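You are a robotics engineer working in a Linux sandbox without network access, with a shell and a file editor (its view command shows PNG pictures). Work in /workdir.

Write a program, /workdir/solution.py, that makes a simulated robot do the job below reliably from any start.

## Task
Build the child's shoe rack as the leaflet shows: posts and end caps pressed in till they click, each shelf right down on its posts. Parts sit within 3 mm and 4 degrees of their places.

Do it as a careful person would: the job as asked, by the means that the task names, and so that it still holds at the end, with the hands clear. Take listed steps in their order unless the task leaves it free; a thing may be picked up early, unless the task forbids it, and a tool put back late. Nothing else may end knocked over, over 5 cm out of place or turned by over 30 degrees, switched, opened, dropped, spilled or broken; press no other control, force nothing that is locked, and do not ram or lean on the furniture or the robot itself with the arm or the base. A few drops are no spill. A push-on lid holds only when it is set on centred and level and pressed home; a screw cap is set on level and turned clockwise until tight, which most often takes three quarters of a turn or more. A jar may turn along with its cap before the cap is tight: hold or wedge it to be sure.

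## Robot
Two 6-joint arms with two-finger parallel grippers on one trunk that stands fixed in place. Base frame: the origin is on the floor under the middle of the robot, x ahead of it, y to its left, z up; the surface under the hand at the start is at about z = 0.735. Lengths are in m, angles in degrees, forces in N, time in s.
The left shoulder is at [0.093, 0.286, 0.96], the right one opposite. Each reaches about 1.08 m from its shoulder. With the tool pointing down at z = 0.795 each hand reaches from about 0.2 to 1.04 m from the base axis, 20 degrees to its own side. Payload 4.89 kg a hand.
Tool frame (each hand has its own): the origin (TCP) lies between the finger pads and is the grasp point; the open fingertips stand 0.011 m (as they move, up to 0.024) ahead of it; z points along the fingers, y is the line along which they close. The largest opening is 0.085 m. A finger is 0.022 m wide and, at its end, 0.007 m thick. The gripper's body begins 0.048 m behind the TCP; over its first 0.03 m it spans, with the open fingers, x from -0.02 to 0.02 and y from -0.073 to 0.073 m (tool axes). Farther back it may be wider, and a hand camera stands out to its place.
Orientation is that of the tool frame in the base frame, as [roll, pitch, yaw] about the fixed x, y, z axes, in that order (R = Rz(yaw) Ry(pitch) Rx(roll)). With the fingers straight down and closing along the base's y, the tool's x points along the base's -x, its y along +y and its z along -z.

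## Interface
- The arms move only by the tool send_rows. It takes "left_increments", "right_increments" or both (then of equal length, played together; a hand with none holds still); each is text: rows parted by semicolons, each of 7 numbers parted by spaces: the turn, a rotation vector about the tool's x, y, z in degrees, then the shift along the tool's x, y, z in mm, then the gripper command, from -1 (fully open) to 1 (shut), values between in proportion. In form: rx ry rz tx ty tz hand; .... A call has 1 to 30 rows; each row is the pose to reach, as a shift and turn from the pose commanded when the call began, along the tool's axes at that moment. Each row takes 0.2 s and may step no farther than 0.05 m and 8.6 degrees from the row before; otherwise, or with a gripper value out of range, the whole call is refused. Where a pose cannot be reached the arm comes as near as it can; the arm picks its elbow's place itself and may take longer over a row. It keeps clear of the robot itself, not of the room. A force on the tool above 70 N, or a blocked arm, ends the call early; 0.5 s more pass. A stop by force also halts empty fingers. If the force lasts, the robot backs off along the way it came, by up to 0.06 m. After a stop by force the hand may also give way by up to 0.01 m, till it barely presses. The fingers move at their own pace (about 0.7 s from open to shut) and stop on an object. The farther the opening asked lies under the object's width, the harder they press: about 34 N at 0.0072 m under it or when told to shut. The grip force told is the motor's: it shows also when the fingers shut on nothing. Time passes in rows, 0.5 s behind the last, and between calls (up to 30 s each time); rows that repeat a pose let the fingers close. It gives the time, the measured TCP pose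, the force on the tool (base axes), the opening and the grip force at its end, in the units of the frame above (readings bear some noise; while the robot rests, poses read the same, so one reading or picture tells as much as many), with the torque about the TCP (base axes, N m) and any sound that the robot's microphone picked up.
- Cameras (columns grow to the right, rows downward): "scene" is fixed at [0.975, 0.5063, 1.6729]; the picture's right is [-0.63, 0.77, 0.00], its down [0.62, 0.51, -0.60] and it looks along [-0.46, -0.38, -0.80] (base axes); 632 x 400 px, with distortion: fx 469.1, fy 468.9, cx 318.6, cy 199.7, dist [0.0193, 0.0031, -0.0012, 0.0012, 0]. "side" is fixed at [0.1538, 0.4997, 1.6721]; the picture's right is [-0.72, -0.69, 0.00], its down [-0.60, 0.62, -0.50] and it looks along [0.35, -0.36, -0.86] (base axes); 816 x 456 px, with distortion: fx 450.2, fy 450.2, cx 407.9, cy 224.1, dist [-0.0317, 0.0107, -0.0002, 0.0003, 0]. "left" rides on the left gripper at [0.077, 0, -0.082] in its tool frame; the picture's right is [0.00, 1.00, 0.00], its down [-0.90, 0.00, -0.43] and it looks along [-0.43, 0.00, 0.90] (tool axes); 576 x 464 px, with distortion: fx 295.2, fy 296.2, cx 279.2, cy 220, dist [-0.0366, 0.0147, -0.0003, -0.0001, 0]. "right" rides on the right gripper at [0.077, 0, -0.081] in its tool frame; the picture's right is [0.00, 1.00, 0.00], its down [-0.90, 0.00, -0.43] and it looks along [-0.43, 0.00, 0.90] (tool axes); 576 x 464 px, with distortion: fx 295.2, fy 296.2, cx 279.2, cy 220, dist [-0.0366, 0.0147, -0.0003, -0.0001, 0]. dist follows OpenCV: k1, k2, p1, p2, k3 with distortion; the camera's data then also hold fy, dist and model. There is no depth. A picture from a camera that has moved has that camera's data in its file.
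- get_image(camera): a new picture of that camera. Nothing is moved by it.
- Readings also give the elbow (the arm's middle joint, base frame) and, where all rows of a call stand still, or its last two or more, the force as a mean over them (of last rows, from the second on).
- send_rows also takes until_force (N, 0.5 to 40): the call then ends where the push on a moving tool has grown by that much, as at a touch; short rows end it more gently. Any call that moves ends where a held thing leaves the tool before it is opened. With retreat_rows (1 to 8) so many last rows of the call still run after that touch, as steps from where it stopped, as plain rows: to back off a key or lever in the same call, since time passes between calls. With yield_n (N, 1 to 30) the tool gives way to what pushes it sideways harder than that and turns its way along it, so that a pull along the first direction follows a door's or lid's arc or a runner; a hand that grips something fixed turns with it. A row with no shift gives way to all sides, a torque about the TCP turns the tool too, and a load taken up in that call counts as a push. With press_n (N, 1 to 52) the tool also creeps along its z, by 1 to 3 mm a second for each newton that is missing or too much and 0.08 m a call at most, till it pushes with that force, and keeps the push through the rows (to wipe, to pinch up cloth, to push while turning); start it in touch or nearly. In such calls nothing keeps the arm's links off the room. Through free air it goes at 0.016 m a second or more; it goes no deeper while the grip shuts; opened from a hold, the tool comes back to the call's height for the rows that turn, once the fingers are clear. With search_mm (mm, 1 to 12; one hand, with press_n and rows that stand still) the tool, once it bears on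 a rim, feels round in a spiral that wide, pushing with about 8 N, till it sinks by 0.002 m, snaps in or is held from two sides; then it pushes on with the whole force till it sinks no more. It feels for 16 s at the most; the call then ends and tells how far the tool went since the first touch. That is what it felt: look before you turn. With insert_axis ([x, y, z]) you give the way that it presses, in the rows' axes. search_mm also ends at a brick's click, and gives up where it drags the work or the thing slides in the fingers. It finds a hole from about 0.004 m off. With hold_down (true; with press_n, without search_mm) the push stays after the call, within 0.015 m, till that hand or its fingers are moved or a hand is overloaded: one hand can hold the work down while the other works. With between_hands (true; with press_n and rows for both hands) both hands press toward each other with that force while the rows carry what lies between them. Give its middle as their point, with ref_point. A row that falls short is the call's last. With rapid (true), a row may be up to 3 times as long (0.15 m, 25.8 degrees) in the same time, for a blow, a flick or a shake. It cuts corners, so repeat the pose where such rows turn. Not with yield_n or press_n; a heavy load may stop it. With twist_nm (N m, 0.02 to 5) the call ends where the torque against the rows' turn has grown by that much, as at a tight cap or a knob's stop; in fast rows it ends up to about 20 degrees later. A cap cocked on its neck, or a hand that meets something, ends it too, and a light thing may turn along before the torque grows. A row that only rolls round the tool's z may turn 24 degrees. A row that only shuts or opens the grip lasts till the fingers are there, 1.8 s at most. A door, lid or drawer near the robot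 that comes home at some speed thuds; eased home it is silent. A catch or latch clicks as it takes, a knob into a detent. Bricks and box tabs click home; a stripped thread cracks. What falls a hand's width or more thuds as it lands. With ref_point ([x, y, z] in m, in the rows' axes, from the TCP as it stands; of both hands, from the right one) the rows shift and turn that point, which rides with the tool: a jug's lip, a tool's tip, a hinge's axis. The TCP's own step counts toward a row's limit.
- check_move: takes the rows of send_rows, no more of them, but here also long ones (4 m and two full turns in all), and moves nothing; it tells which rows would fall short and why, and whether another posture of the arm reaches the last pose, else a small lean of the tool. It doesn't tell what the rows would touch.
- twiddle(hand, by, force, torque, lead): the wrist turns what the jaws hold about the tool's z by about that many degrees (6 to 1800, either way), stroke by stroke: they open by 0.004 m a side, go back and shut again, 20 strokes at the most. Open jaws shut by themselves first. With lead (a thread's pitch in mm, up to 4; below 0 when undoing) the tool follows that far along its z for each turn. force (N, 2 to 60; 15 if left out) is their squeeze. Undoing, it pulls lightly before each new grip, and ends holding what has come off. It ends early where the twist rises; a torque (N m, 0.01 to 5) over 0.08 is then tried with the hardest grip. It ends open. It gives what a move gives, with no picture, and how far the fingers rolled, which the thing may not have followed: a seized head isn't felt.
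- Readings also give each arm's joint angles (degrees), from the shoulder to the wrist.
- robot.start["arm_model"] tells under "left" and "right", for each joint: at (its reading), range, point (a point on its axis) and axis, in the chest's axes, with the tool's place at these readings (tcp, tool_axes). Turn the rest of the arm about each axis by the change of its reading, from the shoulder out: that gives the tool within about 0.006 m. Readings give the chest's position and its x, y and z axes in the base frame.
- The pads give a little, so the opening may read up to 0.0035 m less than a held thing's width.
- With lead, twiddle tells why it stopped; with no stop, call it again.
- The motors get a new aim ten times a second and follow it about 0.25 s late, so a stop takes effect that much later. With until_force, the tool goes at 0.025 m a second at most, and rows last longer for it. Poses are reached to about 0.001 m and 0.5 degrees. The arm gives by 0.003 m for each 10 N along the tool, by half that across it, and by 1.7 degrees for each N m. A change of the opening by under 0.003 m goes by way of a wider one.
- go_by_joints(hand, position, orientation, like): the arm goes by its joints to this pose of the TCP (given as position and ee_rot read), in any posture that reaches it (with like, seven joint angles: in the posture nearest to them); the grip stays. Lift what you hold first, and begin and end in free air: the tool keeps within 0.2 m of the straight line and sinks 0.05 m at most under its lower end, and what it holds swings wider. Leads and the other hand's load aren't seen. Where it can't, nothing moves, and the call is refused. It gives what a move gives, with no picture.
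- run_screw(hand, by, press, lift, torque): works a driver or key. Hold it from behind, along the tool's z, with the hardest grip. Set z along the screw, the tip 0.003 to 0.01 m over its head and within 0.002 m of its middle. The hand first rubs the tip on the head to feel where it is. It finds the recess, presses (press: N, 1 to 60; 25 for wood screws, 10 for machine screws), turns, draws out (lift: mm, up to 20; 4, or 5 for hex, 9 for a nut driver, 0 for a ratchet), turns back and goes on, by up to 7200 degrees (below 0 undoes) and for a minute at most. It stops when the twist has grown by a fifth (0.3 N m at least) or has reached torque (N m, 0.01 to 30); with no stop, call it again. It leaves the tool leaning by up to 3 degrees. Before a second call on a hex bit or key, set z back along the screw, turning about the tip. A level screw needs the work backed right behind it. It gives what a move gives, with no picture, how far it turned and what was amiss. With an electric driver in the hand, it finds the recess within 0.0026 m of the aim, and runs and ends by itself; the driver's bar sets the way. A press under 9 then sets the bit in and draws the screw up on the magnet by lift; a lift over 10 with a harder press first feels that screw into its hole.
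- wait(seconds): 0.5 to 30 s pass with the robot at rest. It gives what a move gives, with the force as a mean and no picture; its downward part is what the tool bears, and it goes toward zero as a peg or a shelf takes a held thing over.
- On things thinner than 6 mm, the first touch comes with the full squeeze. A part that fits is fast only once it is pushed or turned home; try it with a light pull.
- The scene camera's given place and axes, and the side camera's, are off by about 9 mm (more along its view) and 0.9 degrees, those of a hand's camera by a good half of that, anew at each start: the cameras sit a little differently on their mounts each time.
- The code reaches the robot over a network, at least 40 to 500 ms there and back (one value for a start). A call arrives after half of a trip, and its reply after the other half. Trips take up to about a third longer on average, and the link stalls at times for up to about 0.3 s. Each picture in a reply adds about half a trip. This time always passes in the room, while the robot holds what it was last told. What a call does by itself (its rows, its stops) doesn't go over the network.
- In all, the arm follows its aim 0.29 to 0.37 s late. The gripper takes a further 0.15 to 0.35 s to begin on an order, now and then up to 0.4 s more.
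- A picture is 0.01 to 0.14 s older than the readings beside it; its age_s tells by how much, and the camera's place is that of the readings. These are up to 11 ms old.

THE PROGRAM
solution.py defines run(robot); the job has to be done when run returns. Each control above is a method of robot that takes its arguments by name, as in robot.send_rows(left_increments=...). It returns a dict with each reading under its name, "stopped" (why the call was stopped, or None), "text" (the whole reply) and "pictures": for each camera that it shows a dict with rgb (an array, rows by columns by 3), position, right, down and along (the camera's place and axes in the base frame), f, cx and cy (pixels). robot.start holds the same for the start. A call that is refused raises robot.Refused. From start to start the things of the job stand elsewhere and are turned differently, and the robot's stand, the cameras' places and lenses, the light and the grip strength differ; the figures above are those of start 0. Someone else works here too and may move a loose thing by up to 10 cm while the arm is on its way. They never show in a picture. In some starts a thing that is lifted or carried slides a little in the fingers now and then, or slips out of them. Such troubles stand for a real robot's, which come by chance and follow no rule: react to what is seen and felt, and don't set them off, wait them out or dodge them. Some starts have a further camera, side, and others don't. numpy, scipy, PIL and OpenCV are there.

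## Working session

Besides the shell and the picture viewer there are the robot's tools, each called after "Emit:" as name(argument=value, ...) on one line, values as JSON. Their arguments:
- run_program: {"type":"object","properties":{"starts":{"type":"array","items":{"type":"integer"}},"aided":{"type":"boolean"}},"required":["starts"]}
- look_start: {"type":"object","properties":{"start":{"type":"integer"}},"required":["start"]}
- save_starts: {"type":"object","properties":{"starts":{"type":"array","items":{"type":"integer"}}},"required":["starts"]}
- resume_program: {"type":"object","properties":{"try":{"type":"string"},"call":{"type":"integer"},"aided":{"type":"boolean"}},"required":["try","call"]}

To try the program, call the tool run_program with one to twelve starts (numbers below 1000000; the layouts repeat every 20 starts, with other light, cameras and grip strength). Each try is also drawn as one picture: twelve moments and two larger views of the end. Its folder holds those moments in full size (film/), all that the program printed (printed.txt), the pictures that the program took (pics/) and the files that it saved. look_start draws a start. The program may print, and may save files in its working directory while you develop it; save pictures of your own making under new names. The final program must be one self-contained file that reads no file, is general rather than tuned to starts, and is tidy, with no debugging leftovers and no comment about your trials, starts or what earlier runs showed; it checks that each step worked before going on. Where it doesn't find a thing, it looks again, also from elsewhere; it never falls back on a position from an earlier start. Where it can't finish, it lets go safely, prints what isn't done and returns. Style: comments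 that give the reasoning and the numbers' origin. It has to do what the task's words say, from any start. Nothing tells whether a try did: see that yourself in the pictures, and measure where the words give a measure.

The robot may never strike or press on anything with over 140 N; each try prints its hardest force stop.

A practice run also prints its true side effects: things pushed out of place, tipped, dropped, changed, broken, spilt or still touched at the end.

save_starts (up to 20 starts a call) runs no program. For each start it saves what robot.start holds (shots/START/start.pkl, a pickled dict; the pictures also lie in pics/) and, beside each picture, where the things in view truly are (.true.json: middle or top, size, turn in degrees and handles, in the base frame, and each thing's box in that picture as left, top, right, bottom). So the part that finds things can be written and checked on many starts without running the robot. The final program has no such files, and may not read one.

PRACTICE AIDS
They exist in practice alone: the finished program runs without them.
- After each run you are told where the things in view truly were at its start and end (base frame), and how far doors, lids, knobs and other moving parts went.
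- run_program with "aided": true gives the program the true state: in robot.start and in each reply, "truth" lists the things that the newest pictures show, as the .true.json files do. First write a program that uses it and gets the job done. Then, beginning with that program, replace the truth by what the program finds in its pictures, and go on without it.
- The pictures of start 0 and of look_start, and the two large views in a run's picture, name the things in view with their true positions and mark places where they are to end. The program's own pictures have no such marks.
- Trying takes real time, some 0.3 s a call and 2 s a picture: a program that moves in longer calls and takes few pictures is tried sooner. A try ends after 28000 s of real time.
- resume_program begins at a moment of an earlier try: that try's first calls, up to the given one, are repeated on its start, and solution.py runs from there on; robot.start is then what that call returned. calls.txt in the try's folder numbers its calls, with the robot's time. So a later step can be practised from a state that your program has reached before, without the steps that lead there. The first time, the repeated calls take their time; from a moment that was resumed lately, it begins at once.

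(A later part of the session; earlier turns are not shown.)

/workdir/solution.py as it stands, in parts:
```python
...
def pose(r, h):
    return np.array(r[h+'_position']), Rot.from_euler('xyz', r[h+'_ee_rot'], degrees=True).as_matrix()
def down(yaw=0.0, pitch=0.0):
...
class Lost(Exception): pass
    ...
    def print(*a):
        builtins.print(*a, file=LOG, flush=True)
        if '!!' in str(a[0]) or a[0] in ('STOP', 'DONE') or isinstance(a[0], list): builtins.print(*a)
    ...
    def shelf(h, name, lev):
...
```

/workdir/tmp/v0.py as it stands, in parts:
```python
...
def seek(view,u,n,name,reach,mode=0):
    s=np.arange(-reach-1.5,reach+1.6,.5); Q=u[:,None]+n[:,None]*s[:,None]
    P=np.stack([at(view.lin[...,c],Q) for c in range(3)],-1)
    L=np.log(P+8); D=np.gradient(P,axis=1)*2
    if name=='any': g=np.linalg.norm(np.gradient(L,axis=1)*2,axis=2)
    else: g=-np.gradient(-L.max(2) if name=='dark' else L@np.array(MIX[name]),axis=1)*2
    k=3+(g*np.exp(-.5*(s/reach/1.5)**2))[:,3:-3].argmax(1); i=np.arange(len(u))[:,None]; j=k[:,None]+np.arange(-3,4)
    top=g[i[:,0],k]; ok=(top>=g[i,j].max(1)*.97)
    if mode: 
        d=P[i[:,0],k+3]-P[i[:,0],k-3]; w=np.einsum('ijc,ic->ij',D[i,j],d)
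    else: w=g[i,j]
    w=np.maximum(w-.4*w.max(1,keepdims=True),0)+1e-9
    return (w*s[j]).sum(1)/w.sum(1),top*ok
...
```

```bash
cd /workdir
cat > src/a_parts.py <<'E'
"""Build the child's shoe rack: blue shelf, four posts, yellow shelf, four posts,
red shelf, four end caps, in the order that the leaflet shows.

Everything is measured with the hand cameras, by laying the outlines of the parts'
models on the edges in the pictures. Each part is looked at before it is grasped,
again in the fingers, and again over its place; a click, the depth reached and a
last look tell whether it is home. A part that has fallen is searched for, set
upright and fitted like any other.

Lengths are in m, angles in degrees, forces in N. A pose is a 4 x 4 matrix.
"""
import itertools

import cv2
import numpy as np
from numpy.linalg import inv, norm
from scipy.ndimage import map_coordinates
from scipy.spatial import ConvexHull, cKDTree
from scipy.spatial.transform import Rotation

# ------------------------------------------------------------------ poses

UP = np.array([0.0, 0.0, 1.0])


def frame(place=(0, 0, 0), axes=np.eye(3)):
    pose = np.eye(4)
    pose[:3, :3], pose[:3, 3] = axes, place
    return pose


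def apply(pose, points):
    return np.asarray(points, float) @ pose[:3, :3].T + pose[:3, 3]


def shifted(pose, by):
    return frame(by) @ pose


def twist(six):
    """The pose for a shift and a rotation vector (in radians)."""
    return frame(six[:3], cv2.Rodrigues(np.array(six[3:6], float))[0])


def turn(order, angles):
    return Rotation.from_euler(order, angles, degrees=True).as_matrix()


def rotvec(axes):
    return Rotation.from_matrix(axes).as_rotvec()


def down(yaw=0.0, pitch=0.0, roll=0.0):
    """Tool axes, fingers down, camera on the robot's side; pitch < 0 leans the wrist that way."""
    return turn('xyz', [roll, pitch, yaw]) @ np.diag([-1.0, 1.0, -1.0])


def swing(start, end):
    """The shortest rotation that takes one unit vector to another."""
    axis = np.cross(start, end)
    angle = np.arctan2(norm(axis), np.dot(start, end))
    return Rotation.from_rotvec(axis / max(norm(axis), 1e-12) * angle).as_matrix()


def tilt(pose):
    return np.degrees(np.arccos(np.clip(pose[2, 2], -1, 1)))


def heading(pose):
    return np.degrees(np.arctan2(pose[1, 0], pose[0, 0]))


def between(start, end, stride, angle=8.0):
    """Poses after start, up to end, at most stride and angle apart (a row may turn 8.6)."""
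    shift, spin = end[:3, 3] - start[:3, 3], rotvec(start[:3, :3].T @ end[:3, :3])
    count = int(max(norm(shift) / stride, np.degrees(norm(spin)) / angle)) + 1
    return [shifted(start @ twist([0, 0, 0, *spin * k / count]), shift * k / count)
            for k in range(1, count + 1)]


# ------------------------------------------------------------------ the parts
# Sizes are those of the kit, measured from calibrated pictures. A shelf's origin is
# its middle, with x along the slats; that of a peg (post or cap) is the middle of
# its foot, with z along it.

TABLE = 0.735                 # given as approximate; the true height is measured
BOARD = 0.008                 # thickness of the work board that the kit lies on
SHELVES = ('blue', 'yellow', 'red')   # bottom to top, as on the leaflet
CORNERS = [np.array([x, y, 0.0]) for x in (0.096, -0.096) for y in (-0.121, 0.121)]
RIM = 0.018                   # a socket's mouth above and below the shelf's middle
DEPTH = 0.016                 # how far a peg goes into a socket
SLAT_TOP = 0.0113
LENGTH = {'post': 0.14, 'cap': 0.0295}
WIDTH = {'post': 0.019, 'cap': 0.028, 'shelf': 0.018}   # where the fingers take hold
STOREY = LENGTH['post'] + 2 * (RIM - DEPTH)
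BLOCK_FLOOR = 0.004           # a post in its wooden block stands this far above the board


def lathe(profile, at=(0, 0, 0)):
    """Corners of a body of revolution with a profile of (radius, height) pairs."""
    angle = np.linspace(0, 2 * np.pi, 32, endpoint=False)
    return np.vstack([np.c_[r * np.cos(angle), r * np.sin(angle), np.full(32, z)]
                      for r, z in profile]) + at


def bar(middle, half, bevel=0.001):
    """Corners of a box with bevelled edges."""
    signs = np.array(list(itertools.product((-1, 1), repeat=3)))
    return np.vstack([middle + signs * (half - bevel * (1 - axis)) for axis in np.eye(3)])


# Each solid is a list of convex pieces.
SOLID = {
    'shelf': [bar((0, 0.041 * k, 0.0062), (0.096, 0.0089, 0.0051)) for k in range(-2, 3)]
    + [bar((0.096 * s, 0, 0.0032), (0.0029, 0.110, 0.0096)) for s in (-1, 1)]
    + [bar((0, 0.121 * s, 0.0032), (0.085, 0.0029, 0.0096)) for s in (-1, 1)]
    + [lathe([(0.0128, -RIM), (0.0138, -0.017), (0.0138, 0.017), (0.0128, RIM)], corner)
       for corner in CORNERS],
    'post': [lathe([(0.008, 0), (0.0095, 0.0015), (0.0095, 0.1385), (0.008, 0.14)])],
    'cap': [lathe([(0.0085, 0), (0.0095, 0.001), (0.0095, 0.0155)]),
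            lathe([(0.014, 0.0155), (0.014, 0.0256), (0.010, 0.0295)])],
    'block': [bar((0, 0, 0.011), (0.025, 0.105, 0.011))],
}
BORES = [lathe([(0.0098, 0.0155)], corner) for corner in CORNERS]   # below the chamfer
POST_TOP = [lathe([(0.0078, 0.14)])]                                # the tube's dark inside


def filled(pieces, spacing=0.004):
    """Points that fill a solid, for the checks of clearance."""
    points = []
    for piece in pieces:
        grid = np.array(list(itertools.product(*[
            np.linspace(low, high, int((high - low) / spacing) + 2)
            for low, high in zip(piece.min(0), piece.max(0))])))
        faces = ConvexHull(piece).equations
        points.append(grid[(grid @ faces[:, :3].T + faces[:, 3]).max(1) < 0.001])
    return np.vstack(points)


CLOUD = {kind: filled(pieces) for kind, pieces in SOLID.items()}


class Part:
    """A post, cap, shelf (named by its colour) or block, and where it is believed to be."""

    def __init__(self, name, pose):
        self.name, self.pose = name, pose
        self.kind = 'shelf' if name in SHELVES else name

    @property
    def middle(self):
        return apply(self.pose, UP * LENGTH.get(self.kind, 0) / 2)


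def finger_balls(opening):
    """Balls (x, y, z, radius) in the tool frame that cover the fingers and their links.

    A fingertip rides on a link 0.05715 long, so it moves ahead as the grip closes:
    from 0.011 to 0.024 before the TCP, as the robot's description says.
    """
    y = max(opening, 0) / 2
    z = np.sqrt(0.05715 ** 2 - (y - 0.0048) ** 2) - 0.0766
    swung = np.arcsin(0.0376 / 0.05715) - np.arcsin((y - 0.0048) / 0.05715) - 0.12
    knee = (0.0306 + 0.0317 * np.cos(swung), 0.0317 * np.sin(swung) - 0.083)
    links = [  # the two ends (y, z), half the thickness, half the width along x
        ((y + 0.0035, z + 0.041), (y + 0.0035, z + 0.008), 0.0035, 0.011),
        ((y + 0.008, z + 0.024), (y + 0.011, z + 0.002), 0.005, 0.008),
        ((y + 0.010, z), (y + 0.026, z - 0.0065), 0.007, 0.0135),
        ((y + 0.026, z - 0.0065), knee, 0.007, 0.0135),
        ((y + 0.008, z), (0.0127, -0.0766), 0.007, 0.0195),
        (knee, (0.0306, -0.083), 0.007, 0.0135),
        ((0.005, -0.059), (0.02, -0.059), 0.011, 0.022)]
    return np.array([
        (x, side * u, v, radius)
        for start, end, radius, half in links
        for u, v in np.linspace(start, end, int(norm(np.subtract(start, end)) / radius / 1.2) + 2)
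        for x in np.linspace(radius - half, half - radius, int(1.5 * (half / radius - 1)) + 2)
        for side in (-1, 1)])


# The rest of the hand, with about 0.005 to spare: its body up to the flange, the
# camera on its stalk, and the box opposite the camera.
HAND_BALLS = np.array([(0, 0, z, 0.046) for z in (-0.1, -0.13, -0.16, -0.19)] + [
    (0.08, 0, -0.095, 0.03), (0.05, 0, -0.11, 0.025), (-0.045, 0, -0.095, 0.03)])
E
cat > src/b_vision.py <<'E'


# ------------------------------------------------------------------ seeing

# Colours are told by ratios of the channels, which hardly change with the light.
# Each shelf has weights for log R, G, B and a bound between it and the wood.
HUE = {'blue': ((-1, 0, 1), 0.25), 'red': ((1, -1, 0), 0.52), 'yellow': ((-1, 2, -1), 0.42)}
CELL = 0.002                  # a pixel of the plan views that are searched


def cue_of(colours, cue):
    """How much colours look like a shelf's plastic, a white cap or a dark hole."""
    logs = np.log(colours + 8)
    if cue in HUE:
        return logs @ np.float32(HUE[cue][0])
    if cue == 'white':
        return 1.2 * logs.min(-1) - logs.max(-1)
    return -logs.max(-1)


def sample(image, pixels, order=1):
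    return map_coordinates(image, [pixels[..., 1], pixels[..., 0]], order=order, mode='nearest')


def camera_pose(picture):
    axes = np.array([picture['right'], picture['down'], picture['along']]).T
    return frame(picture['position'], Rotation.from_matrix(axes).as_matrix())


class View:
    """A hand camera's picture, undistorted, with its pose and what the fingers hide."""

    def __init__(self, picture, mount, error, opening):
        self.lens = np.array([[picture['f'], 0, picture['cx']],
                              [0, picture['fy'], picture['cy']], [0, 0, 1]])
        size = picture['rgb'].shape[1::-1]
        maps = cv2.initUndistortRectifyMap(self.lens, np.array(picture['dist'], float), None,
                                           self.lens, size, cv2.CV_32FC1)
        rgb = cv2.remap(picture['rgb'], *maps, cv2.INTER_CUBIC, borderMode=cv2.BORDER_REPLICATE)
        self.rgb = cv2.GaussianBlur(rgb.astype(np.float32), (0, 0), 0.6)
        self.told = camera_pose(picture)
        self.tool = self.told @ inv(mount)
        self.correct(error)
        self.hidden = np.ones(size[::-1], np.uint8)
        self.hidden[3:-3, 3:-3] = 0
        balls = finger_balls(opening)
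        spots = apply(self.eye @ self.tool, balls[:, :3])
        for depth, (u, v), radius in zip(spots[:, 2], self.pixels(spots), balls[:, 3]):
            if depth > 0.015:
                cv2.circle(self.hidden, (int(u), int(v)), int(picture['f'] * radius / depth + 3), 1, -1)

    def correct(self, error):
        """Allow for how the camera sits on its mount; eye takes the base frame to its own."""
        self.eye = inv(self.told @ twist(error))
        self.place = inv(self.eye)[:3, 3]

    def pixels(self, points):
        return (points @ self.lens.T)[..., :2] / np.maximum(points[..., 2:], 1e-3)

    def hull(self, points):
        """Pixels of a convex piece's corners, and the indices of those on its outline."""
        pixels = self.pixels(points)
        return pixels, cv2.convexHull(pixels.astype(np.float32), returnPoints=False)[:, 0]

    def cover(self, mask, pieces, seen_as):
        """Paint into mask what these pieces, at that pose before the camera, cover."""
        for piece in pieces:
            points = apply(seen_as, piece)
            if points[:, 2].min() > 0.01:
                pixels, rim = self.hull(points)
                cv2.fillConvexPoly(mask, np.int32(pixels[rim] * 16), 1, shift=4)
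        return mask

    def plan(self, image, corner, size):
        """An image of this view as a map of the level plane through corner; NaN if unseen."""
        cells = frame(corner) @ np.array([[0, CELL, 0], [CELL, 0, 0], [0, 0, 0], [0, 0, 1]])
        image = np.where(self.hidden, np.nan, image).astype(np.float32)
        return cv2.warpPerspective(image, self.lens @ (self.eye @ cells)[:3], size[::-1],
                                   flags=cv2.INTER_LINEAR | cv2.WARP_INVERSE_MAP, borderValue=np.nan)


def outline(view, pieces, seen_as, spacing=4):
    """Model points, about spacing pixels apart, on the visible outline, and its normals."""
    points, normals = [np.zeros((0, 3))], [np.zeros((0, 2))]
    for piece in pieces:
        seen = apply(seen_as, piece)
        if seen[:, 2].min() < 0.01:
            continue
        pixels, a = view.hull(seen)
        b = np.roll(a, -1)
        side = pixels[b] - pixels[a]
        length = norm(side, axis=1) + 1e-9
        ends = np.cumsum(length)
        way = np.linspace(0, ends[-1], int(np.clip(ends[-1] / spacing, 16, 400)), endpoint=False)
        k = np.searchsorted(ends, way, 'right')
        share = 1 - (ends[k] - way) / length[k]
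        share *= seen[a[k], 2] / (share * seen[a[k], 2] + (1 - share) * seen[b[k], 2])  # perspective
        points.append(piece[a[k]] + (piece[b[k]] - piece[a[k]]) * share[:, None])
        normals.append(side[k, ::-1] * (1, -1) / length[k, None])
    points, normals = np.vstack(points), np.vstack(normals)
    pixels = view.pixels(apply(seen_as, points))
    covered = view.cover(view.hidden.copy(), pieces, seen_as)
    lost = (sample(view.hidden, pixels, 0) | sample(covered, pixels + 2.5 * normals, 0)
            | sample(covered, pixels + 4 * normals, 0))
    return points[lost == 0], normals[lost == 0]


def edges(view, pixels, normals, cue, reach):
    """For each pixel the offset along its normal of the best edge within reach, and its strength.

    The cue chooses the edge (with 'any', every change of colour counts). Its exact place
    comes from the plain colours, since a logarithm would draw it to the darker side.
    """
    offsets = np.arange(-reach - 1.5, reach + 1.6, 0.5)
    line = pixels[:, None] + normals[:, None] * offsets[:, None]
    colours = np.stack([sample(view.rgb[..., c], line) for c in range(3)], -1)
    if cue == 'any':
        slope = norm(np.gradient(np.log(colours + 8), 0.5, axis=1), axis=2) / np.sqrt(3)
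    else:
        slope = -np.gradient(cue_of(colours, cue), 0.5, axis=1)
    best = 3 + (slope * np.exp(-0.2 * (offsets / reach) ** 2))[:, 3:-3].argmax(1)
    row, near = np.arange(len(pixels)), best[:, None] + np.arange(-3, 4)
    strength = slope[row, best] * (slope[row, best] > 0.97 * slope[row[:, None], near].max(1))
    weight = np.einsum('ijc,ic->ij', np.gradient(colours, axis=1)[row[:, None], near],
                       colours[row, best + 3] - colours[row, best - 3])
    weight = np.maximum(weight - 0.4 * weight.max(1, keepdims=True), 0) + 1e-9
    return (weight * offsets[near]).sum(1) / weight.sum(1), strength


FAINT = 0.02   # the least change of a cue per pixel that is an edge and not grain


def match(view, pieces, cue, seen_as, reach):
    """Outline points with their normals, the edge pixels found for them, and which had one."""
    points, normals = outline(view, pieces, seen_as, 4 if cue in HUE else 2)
    seen = apply(seen_as, points)
    if cue == 'bore':   # beyond some 42 degrees the near rim hides the chamfer's edge
        open_to_view = -seen @ seen_as[:3, 2] > 0.74 * norm(seen, axis=1)
        points, normals, seen = points[open_to_view], normals[open_to_view], seen[open_to_view]
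    pixels = view.pixels(seen)
    offset, strength = edges(view, pixels, normals, cue, reach)
    return points, normals, pixels + normals * offset[:, None], strength > FAINT


def track(sights, spread, reaches):
    """Find the numbers x that lay the outlines on the pictures' edges (robust Gauss-Newton).

    A sight is (view, pieces, cue, pose before the camera as a function of x). x is expected
    within spread of zero; the search reaches fewer pixels each round. Also gives, for each
    sight, how many outline points lie within a pixel of an edge and how many are visible.
    """
    x, prior = np.zeros(len(spread)), np.array(spread, float) ** -2

    def misses(x):
        return [np.sum((view.pixels(apply(seen_as(x), points[good])) - goal[good]) * normals[good], 1)
                for (view, _, _, seen_as), (points, normals, goal, good) in zip(sights, found)]

    for reach in reaches:
        found = [match(view, pieces, cue, seen_as(x), reach) for view, pieces, cue, seen_as in sights]
        for _ in range(3):
            miss = np.concatenate(misses(x))
            slopes = np.stack([(np.concatenate(misses(x + nudge * 1e-5)) - miss) / 1e-5
                               for nudge in np.eye(len(x))], 1)
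            weighted = slopes.T / (1 + (4 * miss / reach) ** 2)
            x = x - np.linalg.solve(weighted @ slopes + np.diag(prior), weighted @ miss + prior * x)
    return x, np.array([(np.sum(abs(miss) < 1), len(f[0])) for miss, f in zip(misses(x), found)])


def marks(part, free=range(4)):
    """What is looked for of a part: (pieces, cue) pairs. free names a shelf's empty sockets."""
    if part.kind == 'shelf':
        return [(SOLID['shelf'], part.name), ([BORES[k] for k in free], 'bore')]
    if part.kind == 'cap':
        return [(SOLID['cap'], 'white')]
    return [(POST_TOP, 'dark'), (SOLID['post'], 'any')]


def fit(views, looks, pose, spread, pivot=None, reaches=(7, 4, 2)):
    """Refine a pose; gives it and the share of the first mark's outline that the pictures bear out.

    spread says how far it may shift (m) along and turn (degrees) about the axes of pivot.
    """
    pivot = frame(pose[:3, 3]) if pivot is None else pivot
    rest = inv(pivot) @ pose
    sights = [(view, pieces, cue, lambda x, start=view.eye @ pivot: start @ twist(x) @ rest)
              for pieces, cue in looks for view in views]
    x, tally = track(sights, np.r_[spread[:3], np.radians(spread[3:])], reaches)
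    hits, visible = tally[:len(views)].sum(0)
    return pivot @ twist(x) @ rest, hits / max(visible, 16)


def likeliest(views, looks, poses):
    """Of several poses, the one at which most of the outline has an edge close by."""
    def score(pose):
        good = np.concatenate([match(view, pieces, cue, view.eye @ pose, 1.5)[3]
                               for pieces, cue in looks for view in views])
        return good.sum() / (len(good) + 10)
    return max(poses, key=score)


def window(middle, half):
    """Corner and size in cells of a plan view that reaches half (x, y) round middle."""
    return np.array(middle) - (*half, 0), tuple(int(2 * h / CELL) for h in half)


def search_shelf(view, colour, middle, half=(0.45, 0.7)):
    """The level pose, at the height of middle, at which a shelf best explains its colour."""
    corner, size = window(middle + UP * SLAT_TOP / 2, half)
    plan = np.nan_to_num(view.plan(np.sign(cue_of(view.rgb, colour) - HUE[colour][1]), corner, size))
    plan = cv2.resize(plan, None, fx=0.5, fy=0.5, interpolation=cv2.INTER_AREA)
    best = (-np.inf, None)
    for yaw in range(-90, 90, 3):
        # +1 on the plastic, a little below 0 in the gaps and round the shelf.
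        pattern = np.zeros((101, 101), np.float32)
        for pieces, value in (([bar((0, 0, 0), (0.125, 0.15, 0.01))], -0.7), (SOLID['shelf'], 1)):
            for piece in pieces:
                cells = (piece @ turn('z', yaw).T)[:, 1::-1] / (2 * CELL) + 50
                cv2.fillConvexPoly(pattern, cv2.convexHull(np.int32(cells * 16)), value, shift=4)
        score = cv2.filter2D(plan, -1, pattern, borderType=cv2.BORDER_CONSTANT)
        cell = np.array(np.unravel_index(score.argmax(), score.shape))
        if score.max() > best[0]:
            place = [*(corner[:2] + (2 * cell + 0.5) * CELL), middle[2]]
            best = (score.max(), frame(place, turn('z', yaw)))
    return best[1]


def peaks(score, corner, least, apart):
    """(score, place) of the summits of a plan of scores, best first."""
    score = np.nan_to_num(score, nan=-9).astype(np.float32)
    cells = np.argwhere((score > least) & (score == cv2.dilate(score, np.ones((int(apart / CELL) | 1,) * 2))))
    return sorted(((score[i, j], corner + (i * CELL, j * CELL, 0)) for i, j in cells), key=lambda p: -p[0])


def spot_scores(view, kind, corner, size):
    """How much each cell stands out from all round it as a post's dark top or a white cap."""
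    if kind == 'post':   # dark and without colour, unlike the holes in the blocks and shelves
        image, inner, outer = 0.5 * np.log(view.rgb.min(-1) + 8) + 1.5 * cue_of(view.rgb, 'dark'), 0.004, 0.011
    else:
        image, inner, outer = cue_of(view.rgb, 'white'), 0.006, 0.024
    plan = cv2.blur(view.plan(image, corner, size), (1, 1))
    rings = [np.sort([np.roll(plan, np.rint(np.array([np.cos(a), np.sin(a)]) * radius / CELL).astype(int), (0, 1))
                      for a in np.arange(8) * np.pi / 4], 0) for radius in (inner, outer)]
    return rings[0][1] - rings[1][-3]
E
cat > build.py <<'E'
import sys,glob
parts=sorted(glob.glob('/workdir/src/[a-y]_*.py'))
core=''.join(open(f).read() for f in parts)
open('/workdir/core.py','w').write(core)
if len(sys.argv)>1:
    extra=''.join('\n\n'+open('/workdir/src/'+f+'.py').read() for f in sys.argv[1:] if f!='final')
    open('/workdir/solution.py','w').write(core+extra)
E
python3 build.py; cat > tmp/h.py <<'E'
import sys,time,pickle,glob; sys.path[:0]=['/workdir','/workdir/tmp']
from core import *; from mont import mont
np.set_printoptions(linewidth=200,suppress=True,precision=2)
C=pickle.load(open('/workdir/tmp/cals.pkl','rb'))
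def load(f,cal=True):
    p,T,r=pickle.load(open(f,'rb')); h='left' if '_left_' in f else 'right'
    tool=frame(r[h+'_position'],turn('xyz',r[h+'_ee_rot']))
    v=View(p,inv(tool)@camera_pose(p),C[f.rsplit('/',1)[0],h] if cal else np.zeros(6),r[h+'_opening']); v.truth=T; v.f=f; v.h=h; return v
def tpose(t): return frame(t['centre'],turn('z',(t['yaw']+180)%180-90))
E
cat > tmp/t5.py <<'E'
from h import *
t0=time.time(); print(time.time()-t0,{k:len(v) for k,v in CLOUD.items()},len(finger_balls(.03)))
for f in sorted(glob.glob('runs/0[01][26]*/*right_survey.pkl')+glob.glob('runs/012_start7/*after.pkl')+glob.glob('runs/012_start11/*after.pkl')):
    v=load(f); out=[]
    for n in SHELVES:
        t=[t for t in v.truth if n in t['name']][0]; t0=time.time()
        T=search_shelf(v,n,np.array([.55,0,t['centre'][2]])); T2,s=fit([v],marks(Part(n,T)),T,[.01,.01,.001,.2,.2,3]); out.append('%.1f %.1f %.2f'%(norm(T[:3,3]-t['centre'])*1e3,norm(T2[:3,3]-t['centre'])*1e3,s))
    for kind,nm,z in(('post','steel',.887),('cap','cap',.766)):
        corner,size=window([.55,0,z],(.45,.7)); P=peaks(spot_scores(v,kind,corner,size),corner,0.0,.02)
        tr=np.array([t['centre'][:2] for t in v.truth if nm in t['name']]); d=[norm(tr-p[:2],axis=1).min() for s,p in P]
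        g=[s for (s,p),e in zip(P,d) if e<.012]; b=[(s,p) for (s,p),e in zip(P,d) if e>=.012]
        out.append('%s %d/%d %.2f..%.2f bad %.2f %s'%(kind,len(g),len(tr),min(g+[9]),max(g+[0]),b[0][0],b[0][1][:2]))
    print(f[5:22],' | '.join(out))
E
cd /workdir && PYTHONPATH=tmp python3 tmp/t5.py
```

```text
Traceback (most recent call last):
  File "/workdir/tmp/t5.py", line 1, in <module>
    from h import *
  File "/workdir/tmp/h.py", line 2, in <module>
    from core import *; from mont import mont
    ^^^^^^^^^^^^^^^^^^
  File "/workdir/core.py", line 14, in <module>
    import cv2
ModuleNotFoundError: No module named 'cv2'
```

```bash
cd /workdir && echo "PYTHONPATH=$PYTHONPATH" && ls src tmp | head -60 && python3 tmp/t5.py
```

```text
src:
a_parts.py
b_vision.py

tmp:
a.png
b.png
cal_left.npy
cal_right.npy
cals.pkl
col.py
geo.py
h.py
p.txt
scenes0.png
scenes1.png
show.py
t1.py
t2.py
t3.py
t4.py
t5.py
v0.py
1.1920928955078125e-06 {'shelf': 11500, 'post': 872, 'cap': 401, 'block': 5284} 288Traceback (most recent call last):
  File "/workdir/tmp/t5.py", line 12, in <module>
    out.append('%s %d/%d %.2f..%.2f bad %.2f %s'%(kind,len(g),len(tr),min(g+[9]),max(g+[0]),b[0][0],b[0][1][:2]))
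                                                                                            ~^^^
IndexError: list index out of range
```

```bash
cd /workdir && sed -i 's/if e>=.012\]/if e>=.012]+[(0,np.zeros(3))]/' tmp/t5.py && time python3 tmp/t5.py
```

```text
9.5367431640625e-07 {'shelf': 11500, 'post': 872, 'cap': 401, 'block': 5284} 288
006_start1/001_ri 1.4 1.5 0.87 | 0.0 0.9 0.83 | 2.0 1.4 0.76 | post 0/8 9.00..0.00 bad 0.00 [0. 0.] | cap 0/4 9.00..0.00 bad 0.00 [0. 0.]
006_start2/001_ri 3.2 2.8 0.87 | 2.0 1.3 0.79 | 2.2 1.8 0.73 | post 0/8 9.00..0.00 bad 0.00 [0. 0.] | cap 0/4 9.00..0.00 bad 0.00 [0. 0.]
006_start3/001_ri 2.2 3.2 0.86 | 0.0 1.9 0.83 | 2.2 2.3 0.70 | post 0/8 9.00..0.00 bad 0.00 [0. 0.] | cap 0/4 9.00..0.00 bad 0.00 [0. 0.]
006_start4/001_ri 1.0 1.2 0.88 | 0.0 1.2 0.82 | 2.0 0.8 0.77 | post 0/8 9.00..0.00 bad 0.00 [0. 0.] | cap 0/4 9.00..0.00 bad 0.00 [0. 0.]
006_start5/001_ri 1.4 2.6 0.90 | 2.8 1.0 0.80 | 2.0 2.2 0.76 | post 0/8 9.00..0.00 bad 0.00 [0. 0.] | cap 0/4 9.00..0.00 bad 0.00 [0. 0.]
006_start6/001_ri 2.2 1.9 0.86 | 1.0 1.0 0.81 | 2.0 2.5 0.68 | post 0/8 9.00..0.00 bad 0.00 [0. 0.] | cap 0/4 9.00..0.00 bad 0.00 [0. 0.]
012_start10/001_r 4.2 7.4 0.89 | 7.3 7.4 0.77 | 18.4 16.3 0.66 | post 0/8 9.00..0.00 bad 0.00 [0. 0.] | cap 0/4 9.00..0.00 bad 0.00 [0. 0.]
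012_start11/001_r 1.4 2.3 0.86 | 0.0 1.1 0.62 | 2.8 0.9 0.74 | post 0/8 9.00..0.00 bad 0.00 [0. 0.] | cap 0/4 9.00..0.00 bad 0.00 [0. 0.]
012_start11/046_l 1.0 1.4 0.39 | 2.0 2.0 0.83 | 2.8 3.0 0.75 | post 0/8 9.00..0.00 bad 0.00 [0. 0.] | cap 0/4 9.00..0.00 bad 0.00 [0. 0.]
012_start11/047_l 1.0 1.7 0.30 | 2.0 1.9 0.83 | 2.8 2.6 0.71 | post 0/8 9.00..0.00 bad 0.00 [0. 0.] | cap 0/4 9.00..0.00 bad 0.00 [0. 0.]
012_start12/001_r 1.4 2.2 0.85 | 2.8 1.2 0.78 | 2.0 2.0 0.72 | post 0/8 9.00..0.00 bad 0.00 [0. 0.] | cap 0/4 9.00..0.00 bad 0.00 [0. 0.]
012_start13/001_r 1.4 2.6 0.87 | 2.8 1.6 0.77 | 2.0 0.9 0.74 | post 0/8 9.00..0.00 bad 0.00 [0. 0.] | cap 0/4 9.00..0.00 bad 0.00 [0. 0.]
012_start14/001_r 2.8 1.6 0.89 | 4.1 2.2 0.79 | 2.2 0.8 0.76 | post 0/8 9.00..0.00 bad 0.00 [0. 0.] | cap 0/4 9.00..0.00 bad 0.00 [0. 0.]
012_start15/001_r 1.4 1.5 0.90 | 2.8 2.6 0.84 | 2.0 1.3 0.76 | post 0/8 9.00..0.00 bad 0.00 [0. 0.] | cap 0/4 9.00..0.00 bad 0.00 [0. 0.]
012_start16/001_r 1.4 2.0 0.85 | 2.0 1.3 0.85 | 0.0 1.6 0.72 | post 0/8 9.00..0.00 bad 0.00 [0. 0.] | cap 0/4 9.00..0.00 bad 0.00 [0. 0.]
012_start17/001_r 1.4 2.3 0.88 | 2.8 1.8 0.84 | 2.0 1.3 0.74 | post 0/8 9.00..0.00 bad 0.00 [0. 0.] | cap 0/4 9.00..0.00 bad 0.00 [0. 0.]
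012_start3/001_ri 2.2 3.2 0.89 | 0.0 1.5 0.81 | 2.2 2.1 0.73 | post 0/8 9.00..0.00 bad 0.00 [0. 0.] | cap 0/4 9.00..0.00 bad 0.00 [0. 0.]
012_start7/001_ri 1.4 1.7 0.88 | 0.0 0.8 0.81 | 2.0 0.8 0.72 | post 0/8 9.00..0.00 bad 0.00 [0. 0.] | cap 0/4 9.00..0.00 bad 0.00 [0. 0.]
012_start7/034_le 2.0 1.5 0.81 | 1.0 2.2 0.78 | 42.0 38.8 0.46 | post 0/8 9.00..0.00 bad 0.00 [0. 0.] | cap 0/4 9.00..0.00 bad 0.00 [0. 0.]
012_start7/050_le 2.0 1.9 0.36 | 3.0 1.4 0.83 | 2.0 1.2 0.75 | post 0/8 9.00..0.00 bad 0.00 [0. 0.] | cap 0/4 9.00..0.00 bad 0.00 [0. 0.]
012_start7/051_le 2.0 1.6 0.38 | 1.0 2.4 0.83 | 2.0 1.5 0.78 | post 0/8 9.00..0.00 bad 0.00 [0. 0.] | cap 0/4 9.00..0.00 bad 0.00 [0. 0.]
012_start8/001_ri 1.0 1.9 0.88 | 2.2 1.0 0.81 | 1.0 2.0 0.74 | post 0/8 9.00..0.00 bad 0.00 [0. 0.] | cap 0/4 9.00..0.00 bad 0.00 [0. 0.]
012_start9/001_ri 1.4 1.7 0.85 | 2.0 0.6 0.80 | 0.0 1.3 0.74 | post 0/8 9.00..0.00 bad 0.00 [0. 0.] | cap 0/4 9.00..0.00 bad 0.00 [0. 0.]
real	0m21.506s
user	0m20.434s
sys	0m0.421s
```

```bash
cd /workdir && sed -i 's/plan = cv2.blur(view.plan(image, corner, size), (1, 1))/plan = view.plan(image, corner, size)/' src/b_vision.py && python3 build.py && sed -i 's/for n in SHELVES:/for n in ():/' tmp/t5.py && time python3 tmp/t5.py
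```

```text
4.76837158203125e-07 {'shelf': 11500, 'post': 872, 'cap': 401, 'block': 5284} 288
006_start1/001_ri post 8/8 0.88..1.16 bad 0.95 [0.34 0.33] | cap 4/4 0.46..0.50 bad 0.67 [0.47 0.24]
006_start2/001_ri post 8/8 0.76..1.10 bad 0.94 [0.92 0.03] | cap 4/4 0.45..0.51 bad 0.61 [0.57 0.19]
006_start3/001_ri post 8/8 0.88..1.17 bad 1.07 [0.44 0.26] | cap 4/4 0.41..0.44 bad 0.76 [0.57 0.24]
006_start4/001_ri post 8/8 0.59..1.19 bad 1.11 [0.44 0.26] | cap 4/4 0.48..0.49 bad 0.63 [0.43 0.24]
006_start5/001_ri post 8/8 0.78..1.23 bad 1.06 [0.5  0.27] | cap 4/4 0.41..0.43 bad 0.76 [0.62 0.19]
006_start6/001_ri post 8/8 0.77..1.19 bad 1.01 [0.4  0.34] | cap 4/4 0.46..0.49 bad 0.64 [0.52 0.28]
012_start10/001_r post 5/8 0.00..1.21 bad 1.13 [ 0.51 -0.38] | cap 3/4 0.48..0.50 bad 0.73 [0.43 0.24]
012_start11/001_r post 8/8 0.06..1.05 bad 1.04 [0.3  0.25] | cap 4/4 0.42..0.47 bad 0.76 [0.33 0.49]
012_start11/046_l post 3/8 0.45..1.03 bad 1.05 [ 0.49 -0.14] | cap 4/4 0.43..0.46 bad 1.08 [0.6  0.15]
012_start11/047_l post 5/8 0.46..1.05 bad 0.96 [ 0.49 -0.12] | cap 4/4 0.43..0.46 bad 1.01 [0.59 0.17]
012_start12/001_r post 8/8 0.04..1.23 bad 0.97 [0.4  0.21] | cap 4/4 0.43..0.45 bad 0.61 [0.52 0.19]
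012_start13/001_r post 8/8 0.62..1.14 bad 1.00 [0.4  0.28] | cap 4/4 0.46..0.50 bad 0.51 [0.44 0.27]
012_start14/001_r post 8/8 0.92..1.21 bad 1.13 [0.45 0.29] | cap 4/4 0.41..0.44 bad 0.85 [0.57 0.24]
012_start15/001_r post 7/8 0.84..1.19 bad 1.12 [0.49 0.26] | cap 4/4 0.43..0.45 bad 0.74 [0.62 0.29]
012_start16/001_r post 8/8 0.79..1.17 bad 1.02 [0.35 0.28] | cap 4/4 0.46..0.51 bad 0.58 [0.47 0.28]
012_start17/001_r post 8/8 0.87..1.21 bad 1.02 [0.49 0.18] | cap 4/4 0.44..0.47 bad 0.72 [0.62 0.19]
012_start3/001_ri post 8/8 0.78..1.16 bad 1.03 [0.45 0.32] | cap 4/4 0.41..0.44 bad 0.71 [0.57 0.24]
012_start7/001_ri post 8/8 0.83..1.13 bad 0.94 [0.85 0.15] | cap 4/4 0.46..0.49 bad 0.60 [0.57 0.24]
012_start7/034_le post 7/8 0.22..1.11 bad 0.94 [0.51 0.04] | cap 4/4 0.46..0.51 bad 0.69 [ 0.51 -0.19]
012_start7/050_le post 2/8 0.32..0.82 bad 0.78 [ 0.44 -0.16] | cap 4/4 0.34..0.50 bad 1.11 [ 0.75 -0.01]
012_start7/051_le post 4/8 0.33..1.04 bad 0.80 [0.85 0.15] | cap 4/4 0.36..0.49 bad 0.99 [0.73 0.18]
012_start8/001_ri post 8/8 0.81..1.22 bad 0.95 [0.34 0.22] | cap 4/4 0.43..0.46 bad 0.66 [0.47 0.28]
012_start9/001_ri post 8/8 0.47..1.21 bad 1.00 [0.35 0.27] | cap 4/4 0.47..0.48 bad 0.66 [0.47 0.23]
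real	0m4.672s
user	0m3.973s
sys	0m0.299s
```

```bash
cd /workdir && cat > tmp/t6.py <<'E'
from h import *
for run in sorted(glob.glob('runs/0[01][26]_start*')):
  S={'steel':[],'cap':[],'board':[],'table':[]}
  for f in glob.glob(run+'/*survey.pkl')+glob.glob(run+'/*cal.pkl')+glob.glob(run+'/*l_over.pkl')+glob.glob(run+'/*d_over.pkl'):
    if 'red_' in f or 'start10' in f: continue
    v=load(f); L=np.log(v.rgb+8); med=np.median(L.max(-1)[v.hidden==0])
    B=[t for t in v.truth if 'blue' in t['name']]
    for t in v.truth:
        for nm,z,dz in(('steel',.817,.07),('cap',.758,.012)):
            if nm in t['name'] and abs(t['centre'][2]-z)<.002:
                u=v.pixels(apply(v.eye,t['centre']+UP*dz))
                if sample(v.hidden,u[None],0)[0]: continue
                c=L[int(u[1]+.5),int(u[0]+.5)]; S[nm].append([c.max()-med,c.max()-c.min(),c[0]-c[2]])
    if 'survey' in f:
        for nm,d in(('board',(.03,.17,-.018)),('table',(-.1,-.485,-.026))):
            u=v.pixels(apply(v.eye,np.add(B[0]['centre'],d))); c=L[int(u[1]+.5),int(np.clip(u[0],0,570))]; S[nm].append([c.max()-med,c.max()-c.min(),c[0]-c[2]])
  if S['cap']: print(run[5:],*[(k+' '+str(np.percentile(s,[5,95],axis=0).T.ravel()[:4])) for k,s in S.items()])
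E
python3 tmp/t6.py
```

```text
006_start1 steel [-1.32  0.16  0.1   0.2 ] cap [0.19 0.36 0.07 0.14] board [-0.03 -0.03  0.47  0.47] table [0.21 0.23 0.15 0.15]
006_start2 steel [-1.27 -0.84  0.17  0.29] cap [0.17 0.41 0.13 0.27] board [-0.08 -0.07  0.55  0.62] table [-0.37 -0.3   1.31  1.33]
006_start3 steel [-1.29 -0.95  0.03  0.09] cap [0.26 0.45 0.06 0.1 ] board [-0.17 -0.17  0.35  0.36] table [0.26 0.27 0.14 0.15]
006_start4 steel [-1.15 -0.31  0.04  0.17] cap [0.19 0.44 0.06 0.12] board [-0.37 -0.35  0.46  0.5 ] table [0.32 0.33 0.1  0.15]
006_start5 steel [-1.24 -0.85  0.02  0.06] cap [0.25 0.44 0.04 0.08] board [-0.17 -0.17  0.38  0.38] table [0.33 0.35 0.09 0.1 ]
006_start6 steel [-1.26 -0.86  0.05  0.22] cap [0.23 0.47 0.04 0.26] board [-0.21 -0.16  0.41  0.51] table [0.32 0.35 0.12 0.22]
012_start11 steel [-1.16 -0.7   0.06  0.17] cap [0.37 0.48 0.08 0.15] board [-0.06 -0.03  0.41  0.45] table [0.37 0.39 0.15 0.2 ]
012_start12 steel [-1.28 -0.92  0.03  0.12] cap [0.25 0.47 0.05 0.17] board [-0.18 -0.17  0.37  0.44] table [0.29 0.3  0.12 0.17]
012_start13 steel [-1.26 -0.57  0.03  0.16] cap [0.22 0.46 0.1  0.17] board [-0.18 -0.17  0.43  0.47] table [0.29 0.33 0.14 0.18]
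012_start14 steel [-1.37 -0.92  0.05  0.1 ] cap [0.22 0.5  0.06 0.15] board [-0.09 -0.08  0.37  0.38] table [0.29 0.31 0.14 0.15]
012_start15 steel [-1.27 -0.82  0.03  0.11] cap [0.23 0.51 0.05 0.1 ] board [-0.21 -0.19  0.36  0.37] table [0.36 0.4  0.1  0.13]
012_start16 steel [-1.21 -0.83  0.15  0.22] cap [0.24 0.46 0.13 0.18] board [-0.15 -0.13  0.51  0.53] table [0.28 0.3  0.2  0.22]
012_start17 steel [-1.25 -0.88  0.01  0.09] cap [0.23 0.4  0.03 0.08] board [-0.1  -0.09  0.36  0.39] table [0.23 0.28 0.08 0.11]
012_start3 steel [-1.27 -0.92  0.03  0.09] cap [0.23 0.45 0.06 0.13] board [-0.19 -0.15  0.37  0.37] table [0.27 0.28 0.13 0.15]
012_start7 steel [-1.21 -0.88  0.12  0.18] cap [0.26 0.46 0.12 0.16] board [-0.14 -0.12  0.5   0.5 ] table [0.28 0.3  0.19 0.21]
012_start8 steel [-1.29 -0.82  0.05  0.2 ] cap [0.26 0.44 0.05 0.21] board [-0.15 -0.12  0.42  0.5 ] table [0.27 0.31 0.13 0.22]
012_start9 steel [-1.28 -0.8   0.06  0.24] cap [0.2  0.44 0.1  0.17] board [-0.11 -0.07  0.48  0.53] table [0.28 0.3  0.16 0.2 ]
```

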